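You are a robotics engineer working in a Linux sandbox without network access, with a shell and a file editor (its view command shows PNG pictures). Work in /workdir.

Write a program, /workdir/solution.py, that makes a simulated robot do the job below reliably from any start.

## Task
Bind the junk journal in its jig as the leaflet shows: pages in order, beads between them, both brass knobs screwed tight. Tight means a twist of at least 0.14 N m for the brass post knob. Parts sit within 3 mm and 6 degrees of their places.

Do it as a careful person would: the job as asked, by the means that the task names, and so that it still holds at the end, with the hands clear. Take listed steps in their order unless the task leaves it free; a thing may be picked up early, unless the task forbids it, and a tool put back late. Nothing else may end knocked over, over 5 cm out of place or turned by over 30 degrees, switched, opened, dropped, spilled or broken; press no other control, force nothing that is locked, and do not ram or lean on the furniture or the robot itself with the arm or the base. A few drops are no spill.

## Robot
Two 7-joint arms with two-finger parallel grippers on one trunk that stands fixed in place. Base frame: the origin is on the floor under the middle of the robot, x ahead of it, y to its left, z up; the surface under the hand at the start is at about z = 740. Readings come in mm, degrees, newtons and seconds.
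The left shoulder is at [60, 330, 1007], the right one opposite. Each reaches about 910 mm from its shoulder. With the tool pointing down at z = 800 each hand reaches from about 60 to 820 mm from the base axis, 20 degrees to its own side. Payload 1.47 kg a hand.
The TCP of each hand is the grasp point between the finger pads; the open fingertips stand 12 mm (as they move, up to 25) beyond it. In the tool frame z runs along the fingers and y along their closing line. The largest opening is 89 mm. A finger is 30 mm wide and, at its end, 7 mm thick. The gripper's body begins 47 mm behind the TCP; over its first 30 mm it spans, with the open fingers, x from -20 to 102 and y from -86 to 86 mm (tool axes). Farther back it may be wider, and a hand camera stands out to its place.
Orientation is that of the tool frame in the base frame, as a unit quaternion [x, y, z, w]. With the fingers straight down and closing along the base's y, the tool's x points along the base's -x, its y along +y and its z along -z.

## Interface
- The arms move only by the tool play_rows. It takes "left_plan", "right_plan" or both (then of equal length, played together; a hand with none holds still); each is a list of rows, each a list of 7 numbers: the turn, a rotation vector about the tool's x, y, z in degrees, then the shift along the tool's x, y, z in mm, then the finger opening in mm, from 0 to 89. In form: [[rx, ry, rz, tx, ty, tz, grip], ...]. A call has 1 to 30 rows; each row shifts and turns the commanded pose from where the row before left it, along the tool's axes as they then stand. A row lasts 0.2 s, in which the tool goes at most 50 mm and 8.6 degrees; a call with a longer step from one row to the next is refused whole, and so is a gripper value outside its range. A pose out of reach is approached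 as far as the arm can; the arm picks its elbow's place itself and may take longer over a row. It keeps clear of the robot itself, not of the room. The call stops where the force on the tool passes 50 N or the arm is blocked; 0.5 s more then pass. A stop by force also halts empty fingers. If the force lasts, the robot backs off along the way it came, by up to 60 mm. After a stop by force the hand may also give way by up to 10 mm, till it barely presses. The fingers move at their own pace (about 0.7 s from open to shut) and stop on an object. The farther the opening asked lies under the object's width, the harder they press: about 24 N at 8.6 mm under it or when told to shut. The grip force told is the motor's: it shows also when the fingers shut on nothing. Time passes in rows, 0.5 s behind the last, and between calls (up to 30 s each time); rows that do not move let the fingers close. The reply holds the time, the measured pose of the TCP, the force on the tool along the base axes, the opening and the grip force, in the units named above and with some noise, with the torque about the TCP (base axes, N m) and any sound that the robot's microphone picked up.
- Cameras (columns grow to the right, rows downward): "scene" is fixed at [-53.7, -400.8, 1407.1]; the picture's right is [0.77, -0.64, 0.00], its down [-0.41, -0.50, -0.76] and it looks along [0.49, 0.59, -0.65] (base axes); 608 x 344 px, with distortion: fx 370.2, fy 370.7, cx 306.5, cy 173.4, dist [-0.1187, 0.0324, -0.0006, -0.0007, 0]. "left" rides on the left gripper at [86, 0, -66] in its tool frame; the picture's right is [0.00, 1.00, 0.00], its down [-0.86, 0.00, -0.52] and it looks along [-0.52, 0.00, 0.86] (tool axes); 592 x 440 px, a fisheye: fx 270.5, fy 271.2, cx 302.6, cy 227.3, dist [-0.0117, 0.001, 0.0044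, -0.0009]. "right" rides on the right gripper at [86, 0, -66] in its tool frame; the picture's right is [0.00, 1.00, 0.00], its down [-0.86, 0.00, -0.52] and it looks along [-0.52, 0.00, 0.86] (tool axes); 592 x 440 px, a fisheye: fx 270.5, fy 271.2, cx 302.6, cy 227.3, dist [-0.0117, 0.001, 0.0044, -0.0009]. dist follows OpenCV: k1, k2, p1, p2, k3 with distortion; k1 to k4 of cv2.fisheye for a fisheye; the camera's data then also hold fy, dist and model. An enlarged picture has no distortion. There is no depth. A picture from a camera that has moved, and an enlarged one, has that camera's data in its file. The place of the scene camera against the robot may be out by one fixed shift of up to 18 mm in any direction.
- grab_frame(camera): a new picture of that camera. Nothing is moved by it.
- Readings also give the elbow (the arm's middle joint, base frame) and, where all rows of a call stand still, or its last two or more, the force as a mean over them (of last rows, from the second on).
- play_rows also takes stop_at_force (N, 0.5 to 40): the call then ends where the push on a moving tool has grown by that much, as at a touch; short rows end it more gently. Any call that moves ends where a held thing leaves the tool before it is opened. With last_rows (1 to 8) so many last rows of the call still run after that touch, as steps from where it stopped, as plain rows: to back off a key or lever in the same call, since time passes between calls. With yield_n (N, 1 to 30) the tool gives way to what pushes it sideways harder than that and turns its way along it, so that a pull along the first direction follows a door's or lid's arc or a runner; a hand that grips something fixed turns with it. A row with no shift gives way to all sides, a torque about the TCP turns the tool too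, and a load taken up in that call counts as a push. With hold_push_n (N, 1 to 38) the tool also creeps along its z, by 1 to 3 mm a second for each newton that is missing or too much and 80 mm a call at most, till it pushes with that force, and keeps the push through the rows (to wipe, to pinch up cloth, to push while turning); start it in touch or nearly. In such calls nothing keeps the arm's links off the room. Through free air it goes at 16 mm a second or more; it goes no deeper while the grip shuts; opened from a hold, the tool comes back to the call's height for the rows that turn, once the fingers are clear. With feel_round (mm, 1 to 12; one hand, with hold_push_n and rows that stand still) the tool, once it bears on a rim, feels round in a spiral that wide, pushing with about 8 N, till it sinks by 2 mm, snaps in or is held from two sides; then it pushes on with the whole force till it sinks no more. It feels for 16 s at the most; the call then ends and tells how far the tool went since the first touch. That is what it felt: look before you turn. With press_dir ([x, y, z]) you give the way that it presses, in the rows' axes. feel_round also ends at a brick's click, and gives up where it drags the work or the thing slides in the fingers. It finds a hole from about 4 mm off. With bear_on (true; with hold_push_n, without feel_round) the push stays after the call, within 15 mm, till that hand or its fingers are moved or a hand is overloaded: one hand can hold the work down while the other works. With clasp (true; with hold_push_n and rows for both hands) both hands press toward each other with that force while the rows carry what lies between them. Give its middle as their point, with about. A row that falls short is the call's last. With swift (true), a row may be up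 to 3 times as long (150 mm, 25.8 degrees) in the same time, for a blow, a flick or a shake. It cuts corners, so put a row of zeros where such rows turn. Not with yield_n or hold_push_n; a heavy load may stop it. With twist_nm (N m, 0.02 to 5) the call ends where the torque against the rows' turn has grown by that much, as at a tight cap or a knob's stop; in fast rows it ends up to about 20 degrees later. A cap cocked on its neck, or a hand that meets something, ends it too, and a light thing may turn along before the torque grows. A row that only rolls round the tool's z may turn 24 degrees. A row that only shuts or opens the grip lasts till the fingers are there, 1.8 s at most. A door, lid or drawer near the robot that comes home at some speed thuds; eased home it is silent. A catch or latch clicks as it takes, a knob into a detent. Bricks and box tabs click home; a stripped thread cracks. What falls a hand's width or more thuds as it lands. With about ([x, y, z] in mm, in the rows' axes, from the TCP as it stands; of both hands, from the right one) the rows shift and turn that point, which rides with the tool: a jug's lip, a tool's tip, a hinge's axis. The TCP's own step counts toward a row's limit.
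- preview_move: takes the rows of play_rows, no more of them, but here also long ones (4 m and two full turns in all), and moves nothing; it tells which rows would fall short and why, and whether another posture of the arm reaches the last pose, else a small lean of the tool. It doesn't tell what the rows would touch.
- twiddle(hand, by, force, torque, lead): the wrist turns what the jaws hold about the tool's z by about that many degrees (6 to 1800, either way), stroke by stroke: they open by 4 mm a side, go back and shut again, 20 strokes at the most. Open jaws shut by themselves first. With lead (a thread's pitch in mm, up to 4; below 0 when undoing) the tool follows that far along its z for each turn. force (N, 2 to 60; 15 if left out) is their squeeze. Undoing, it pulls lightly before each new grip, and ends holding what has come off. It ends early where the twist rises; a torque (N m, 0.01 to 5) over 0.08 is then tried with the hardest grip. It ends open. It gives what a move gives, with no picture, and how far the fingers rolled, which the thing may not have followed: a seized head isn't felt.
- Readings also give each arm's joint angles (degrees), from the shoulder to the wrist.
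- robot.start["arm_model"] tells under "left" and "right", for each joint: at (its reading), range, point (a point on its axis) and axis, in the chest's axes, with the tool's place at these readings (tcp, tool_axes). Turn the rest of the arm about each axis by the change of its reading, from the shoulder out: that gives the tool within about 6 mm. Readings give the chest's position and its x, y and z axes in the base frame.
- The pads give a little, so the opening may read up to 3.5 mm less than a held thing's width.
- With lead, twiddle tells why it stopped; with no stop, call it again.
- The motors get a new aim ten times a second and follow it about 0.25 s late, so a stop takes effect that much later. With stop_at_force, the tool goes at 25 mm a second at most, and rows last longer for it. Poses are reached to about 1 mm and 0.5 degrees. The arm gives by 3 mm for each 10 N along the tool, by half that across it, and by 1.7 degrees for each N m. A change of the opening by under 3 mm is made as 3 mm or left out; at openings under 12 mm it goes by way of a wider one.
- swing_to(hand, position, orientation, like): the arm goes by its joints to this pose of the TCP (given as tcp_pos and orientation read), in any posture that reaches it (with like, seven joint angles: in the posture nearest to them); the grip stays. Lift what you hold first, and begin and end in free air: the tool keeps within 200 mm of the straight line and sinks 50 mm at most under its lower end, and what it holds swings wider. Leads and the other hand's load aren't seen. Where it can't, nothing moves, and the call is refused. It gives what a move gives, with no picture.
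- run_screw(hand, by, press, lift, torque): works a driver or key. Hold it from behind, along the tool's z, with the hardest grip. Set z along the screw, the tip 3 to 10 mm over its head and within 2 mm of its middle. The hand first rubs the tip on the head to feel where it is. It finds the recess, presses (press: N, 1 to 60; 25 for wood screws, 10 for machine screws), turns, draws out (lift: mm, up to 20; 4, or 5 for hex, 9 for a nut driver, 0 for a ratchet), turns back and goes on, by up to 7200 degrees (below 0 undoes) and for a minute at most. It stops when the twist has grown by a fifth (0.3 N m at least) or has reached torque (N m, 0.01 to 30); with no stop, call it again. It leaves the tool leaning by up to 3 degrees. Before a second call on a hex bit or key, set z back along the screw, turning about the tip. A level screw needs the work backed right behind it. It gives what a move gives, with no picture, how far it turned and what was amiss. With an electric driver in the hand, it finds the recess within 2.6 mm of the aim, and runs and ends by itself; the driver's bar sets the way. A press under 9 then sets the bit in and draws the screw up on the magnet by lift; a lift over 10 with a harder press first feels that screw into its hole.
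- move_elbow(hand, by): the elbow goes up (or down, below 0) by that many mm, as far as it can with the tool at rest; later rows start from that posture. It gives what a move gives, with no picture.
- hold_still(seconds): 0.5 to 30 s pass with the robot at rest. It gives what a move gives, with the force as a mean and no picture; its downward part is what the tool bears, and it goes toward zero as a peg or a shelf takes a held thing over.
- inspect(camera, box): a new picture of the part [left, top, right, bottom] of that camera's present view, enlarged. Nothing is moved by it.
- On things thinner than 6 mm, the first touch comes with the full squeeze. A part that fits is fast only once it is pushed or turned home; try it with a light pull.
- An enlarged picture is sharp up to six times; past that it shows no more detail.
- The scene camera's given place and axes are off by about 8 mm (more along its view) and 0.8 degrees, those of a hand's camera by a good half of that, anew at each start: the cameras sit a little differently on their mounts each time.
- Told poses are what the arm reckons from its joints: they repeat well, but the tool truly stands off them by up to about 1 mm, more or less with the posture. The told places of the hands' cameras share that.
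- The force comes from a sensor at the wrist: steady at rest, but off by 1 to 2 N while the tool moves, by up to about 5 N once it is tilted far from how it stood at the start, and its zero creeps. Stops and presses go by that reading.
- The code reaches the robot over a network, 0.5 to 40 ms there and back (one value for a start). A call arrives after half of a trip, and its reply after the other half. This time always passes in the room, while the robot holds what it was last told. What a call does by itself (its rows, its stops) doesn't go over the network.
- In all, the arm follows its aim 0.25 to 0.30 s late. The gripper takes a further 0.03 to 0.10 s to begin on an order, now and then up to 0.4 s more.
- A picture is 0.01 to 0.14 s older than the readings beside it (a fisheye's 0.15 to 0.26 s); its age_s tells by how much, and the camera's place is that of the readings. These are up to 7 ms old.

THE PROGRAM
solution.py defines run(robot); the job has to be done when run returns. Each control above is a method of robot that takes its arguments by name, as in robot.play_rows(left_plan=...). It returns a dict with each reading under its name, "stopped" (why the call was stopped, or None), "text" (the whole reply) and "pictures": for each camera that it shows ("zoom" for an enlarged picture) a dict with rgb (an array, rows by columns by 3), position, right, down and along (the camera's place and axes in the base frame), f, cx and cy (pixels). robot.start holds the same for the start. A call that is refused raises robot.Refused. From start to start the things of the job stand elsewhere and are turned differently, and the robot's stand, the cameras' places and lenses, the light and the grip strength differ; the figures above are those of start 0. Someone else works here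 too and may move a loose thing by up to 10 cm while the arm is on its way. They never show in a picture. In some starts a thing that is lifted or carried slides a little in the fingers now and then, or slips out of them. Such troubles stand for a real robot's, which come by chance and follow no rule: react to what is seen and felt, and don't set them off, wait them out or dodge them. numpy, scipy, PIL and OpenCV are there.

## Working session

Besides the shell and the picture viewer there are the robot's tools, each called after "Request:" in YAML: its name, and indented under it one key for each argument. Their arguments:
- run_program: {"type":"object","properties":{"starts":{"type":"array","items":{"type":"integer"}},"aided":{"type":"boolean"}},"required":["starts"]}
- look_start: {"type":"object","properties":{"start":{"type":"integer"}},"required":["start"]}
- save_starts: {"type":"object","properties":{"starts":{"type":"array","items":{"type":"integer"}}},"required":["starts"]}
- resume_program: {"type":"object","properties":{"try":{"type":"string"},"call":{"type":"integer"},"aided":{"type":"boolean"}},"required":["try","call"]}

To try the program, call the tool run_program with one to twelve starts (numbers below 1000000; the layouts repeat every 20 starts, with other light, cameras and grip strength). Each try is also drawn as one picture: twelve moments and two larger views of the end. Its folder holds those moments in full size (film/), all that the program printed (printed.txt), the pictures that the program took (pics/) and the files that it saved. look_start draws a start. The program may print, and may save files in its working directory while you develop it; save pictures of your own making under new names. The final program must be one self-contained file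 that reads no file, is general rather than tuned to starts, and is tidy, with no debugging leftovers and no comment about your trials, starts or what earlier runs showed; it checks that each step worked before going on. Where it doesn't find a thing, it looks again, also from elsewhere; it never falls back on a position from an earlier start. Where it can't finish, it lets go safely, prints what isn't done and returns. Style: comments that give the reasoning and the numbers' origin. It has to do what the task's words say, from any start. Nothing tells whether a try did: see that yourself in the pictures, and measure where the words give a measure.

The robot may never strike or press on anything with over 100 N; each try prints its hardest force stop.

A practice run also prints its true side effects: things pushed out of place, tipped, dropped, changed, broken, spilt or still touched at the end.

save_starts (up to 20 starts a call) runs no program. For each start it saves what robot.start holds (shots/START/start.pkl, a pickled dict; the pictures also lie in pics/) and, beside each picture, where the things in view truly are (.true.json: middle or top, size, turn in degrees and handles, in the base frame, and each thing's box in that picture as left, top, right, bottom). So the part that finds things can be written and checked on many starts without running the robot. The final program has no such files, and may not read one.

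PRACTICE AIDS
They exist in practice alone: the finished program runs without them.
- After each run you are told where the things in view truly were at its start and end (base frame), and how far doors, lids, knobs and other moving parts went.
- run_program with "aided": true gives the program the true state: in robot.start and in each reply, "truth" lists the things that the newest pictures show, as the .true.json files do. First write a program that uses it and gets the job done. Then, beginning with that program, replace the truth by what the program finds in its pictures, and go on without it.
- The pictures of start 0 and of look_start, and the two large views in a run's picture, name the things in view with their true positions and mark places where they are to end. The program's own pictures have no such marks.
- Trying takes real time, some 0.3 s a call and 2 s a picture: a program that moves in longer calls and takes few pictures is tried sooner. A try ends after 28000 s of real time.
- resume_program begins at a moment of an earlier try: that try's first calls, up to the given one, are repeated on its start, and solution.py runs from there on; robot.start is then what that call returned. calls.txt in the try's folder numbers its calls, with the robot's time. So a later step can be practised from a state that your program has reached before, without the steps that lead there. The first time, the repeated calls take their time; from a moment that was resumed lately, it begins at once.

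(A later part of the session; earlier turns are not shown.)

```bash
cd /workdir; cmp solution.py dev/final_c.py && echo identical; wc -l solution.py; python -m py_compile solution.py && echo compiles; grep -nE "open\(|imwrite|imread|pickle|truth|np\.save|np\.load|\.save\(" solution.py; grep -niE "start [0-9]|trial|earlier run|debug|TODO" solution.py; ls
```

```text
identical
1779 solution.py
compiles
__pycache__
dev
pics
runs
shots
solution.py
src_before_stray
src_ctx3
src_ctx4
start0
view
```

```bash
cd /workdir; grep -n "def fit_knob" -A95 solution.py
```

```text
1663:    def fit_knob(self, post, again):
1664-        """Puts a knob on its post and runs it down till it is snug: about six turns."""
1665-        hand = self.left
1666-        if not (again and self.sight_seated(KNOB, post)):
1667-            if again:
1668-                self.find_jig()
1669-            self.fetch(KNOB)
1670-            self.thread(post)
1671-            hand.load = None                        # once it has been turned, it cannot be lifted
1672-            hand.screw(STROKE, np.zeros(3), SNUG_NM)
1673-            hand.release(KNOB)
1674-        home = self.post_top(post)
1675-        for _ in range(14):
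1676-            gap = self.close_on_knob(post, self.wound_yaw(post))
1677-            # A stroke drags the loose jig by about a millimetre; the next one takes it back.
1678-            snug = hand.screw(STROKE, np.clip(home - self.post_top(post), -2.0, 2.0), SNUG_NM)
1679-            hand.release(KNOB)
1680-            if snug and gap < 1.6:                  # a stroke's 0.6 mm, and 1 mm of doubt
1681-                return
1682-        raise Miss("the knob does not run down its thread")
1683-
1684-    def twist(self, post):
1685-        """Turns a snug knob till it resists with the full twist. A stroke of 90 degrees takes
1686-        the pads over two facets, should they slip."""
1687-        hand, slips = self.left, False
1688-        for wanted in TIGHT_NM:
1689-            zero = hand.twist
1690-            self.close_on_knob(post, hand.mid_yaw(self.post_top(post)) + 90.0)
1691-            # The stop counts from the twist that shutting on the facets has left.
1692-            hand.roll([3.0] * 30, twist_nm=max(wanted + zero - hand.twist, 0.05))
1693-            resisted = "torque" in (hand.readings["stopped"] or "")
1694-            if resisted:
1695-                # The stop comes late and the robot backs off from it, so the turn is made good.
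1696-                # Slipping pads give a tenth more when they are turned briskly.
1697-                hand.roll([3.0, 8.0, 16.0, *[24.0] * 3, 16.0, 8.0, 3.0] if slips else [3.0, 3.0])
1698-                return hand.release(KNOB)
1699-            slips = hand.squeeze < WEAK_GRIP_N
1700-            hand.release(KNOB)
1701-        raise Miss("the knob did not come up to its twist")
1702-
1703-    def tighten(self, again):
1704-        if again:
1705-            self.find_jig()
1706-        # Tightening the second knob may ease the first, so each is tried once more.
1707-        for post in (0, 1, 0, 1):
1708-            self.twist(post)
1709-
1710-    # ---- the whole ----
1711-
1712-    def recover(self):
1713-        """After a miss: what is still held goes back where it lay, and the hands go clear."""
1714-        for hand in (self.right, self.left):
1715-            if hand.load and hand.holds(hand.load.part):
1716-                self.set_down(hand, hand.load.origin)
1717-            elif hand.load:
1718-                self.last_seen[hand.load.part] = (hand.pose @ hand.load.held)(
1719-                    middle_of(hand.load.part))
1720-                hand.load = None
1721-            elif hand.order < hand.opening - 2.0 or hand.opening < 20.0:
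1722-                hand.grip(min(hand.opening + FINGER_PLAY + 2.0, 89.0))
1723-            if hand is self.right:
1724-                self.park(hand)
1725-            else:
1726-                self.travel(hand, at_height(hand.aim, max(hand.aim.p[2], SWING_Z + 5.0)))
1727-
1728-    def attempt(self, what, step):
1729-        """Runs step(again) till it goes through. A fit that breaks down on a picture with nothing
1730-        in it counts as a miss too."""
1731-        for count in range(TRIES):
1732-            try:
1733-                if count:
1734-                    self.recover()
1735-                step(count > 0)
1736-                return
1737-            except (Miss, ValueError, IndexError, cv2.error) as miss:
1738-                print(f"{what}: {miss}")
1739-        raise GiveUp(what)
1740-
1741-    def bind(self):
1742-        self.survey()
1743-        self.attempt("parking the right hand", lambda again: self.make_room())
1744-        self.attempt("calibrating the camera", lambda again: self.calibrate())
1745-        self.attempt("finding the jig", lambda again: self.sight_posts())
1746-        for leaf in LEAVES:
1747-            for post in (0, 1):
1748-                self.attempt(f"bead {post + 1} under the {leaf.name}",
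1749-                             partial(self.add, BEAD, post))
1750-            self.attempt(f"the {leaf.name}", partial(self.add, leaf, None))
1751-            self.top_leaf, self.level = leaf, self.level + BEAD.height + leaf.height
1752-        # Both knobs are snug before either is tightened, so that neither drags the cover round.
1753-        for post in (0, 1):
1754-            self.attempt(f"knob {post + 1}", partial(self.fit_knob, post))
1755-        self.attempt("tightening the knobs", self.tighten)
1756-
1757-    def withdraw(self):
1758-        """Leaves the hands empty and clear. A load that cannot be put back has been stopped
```

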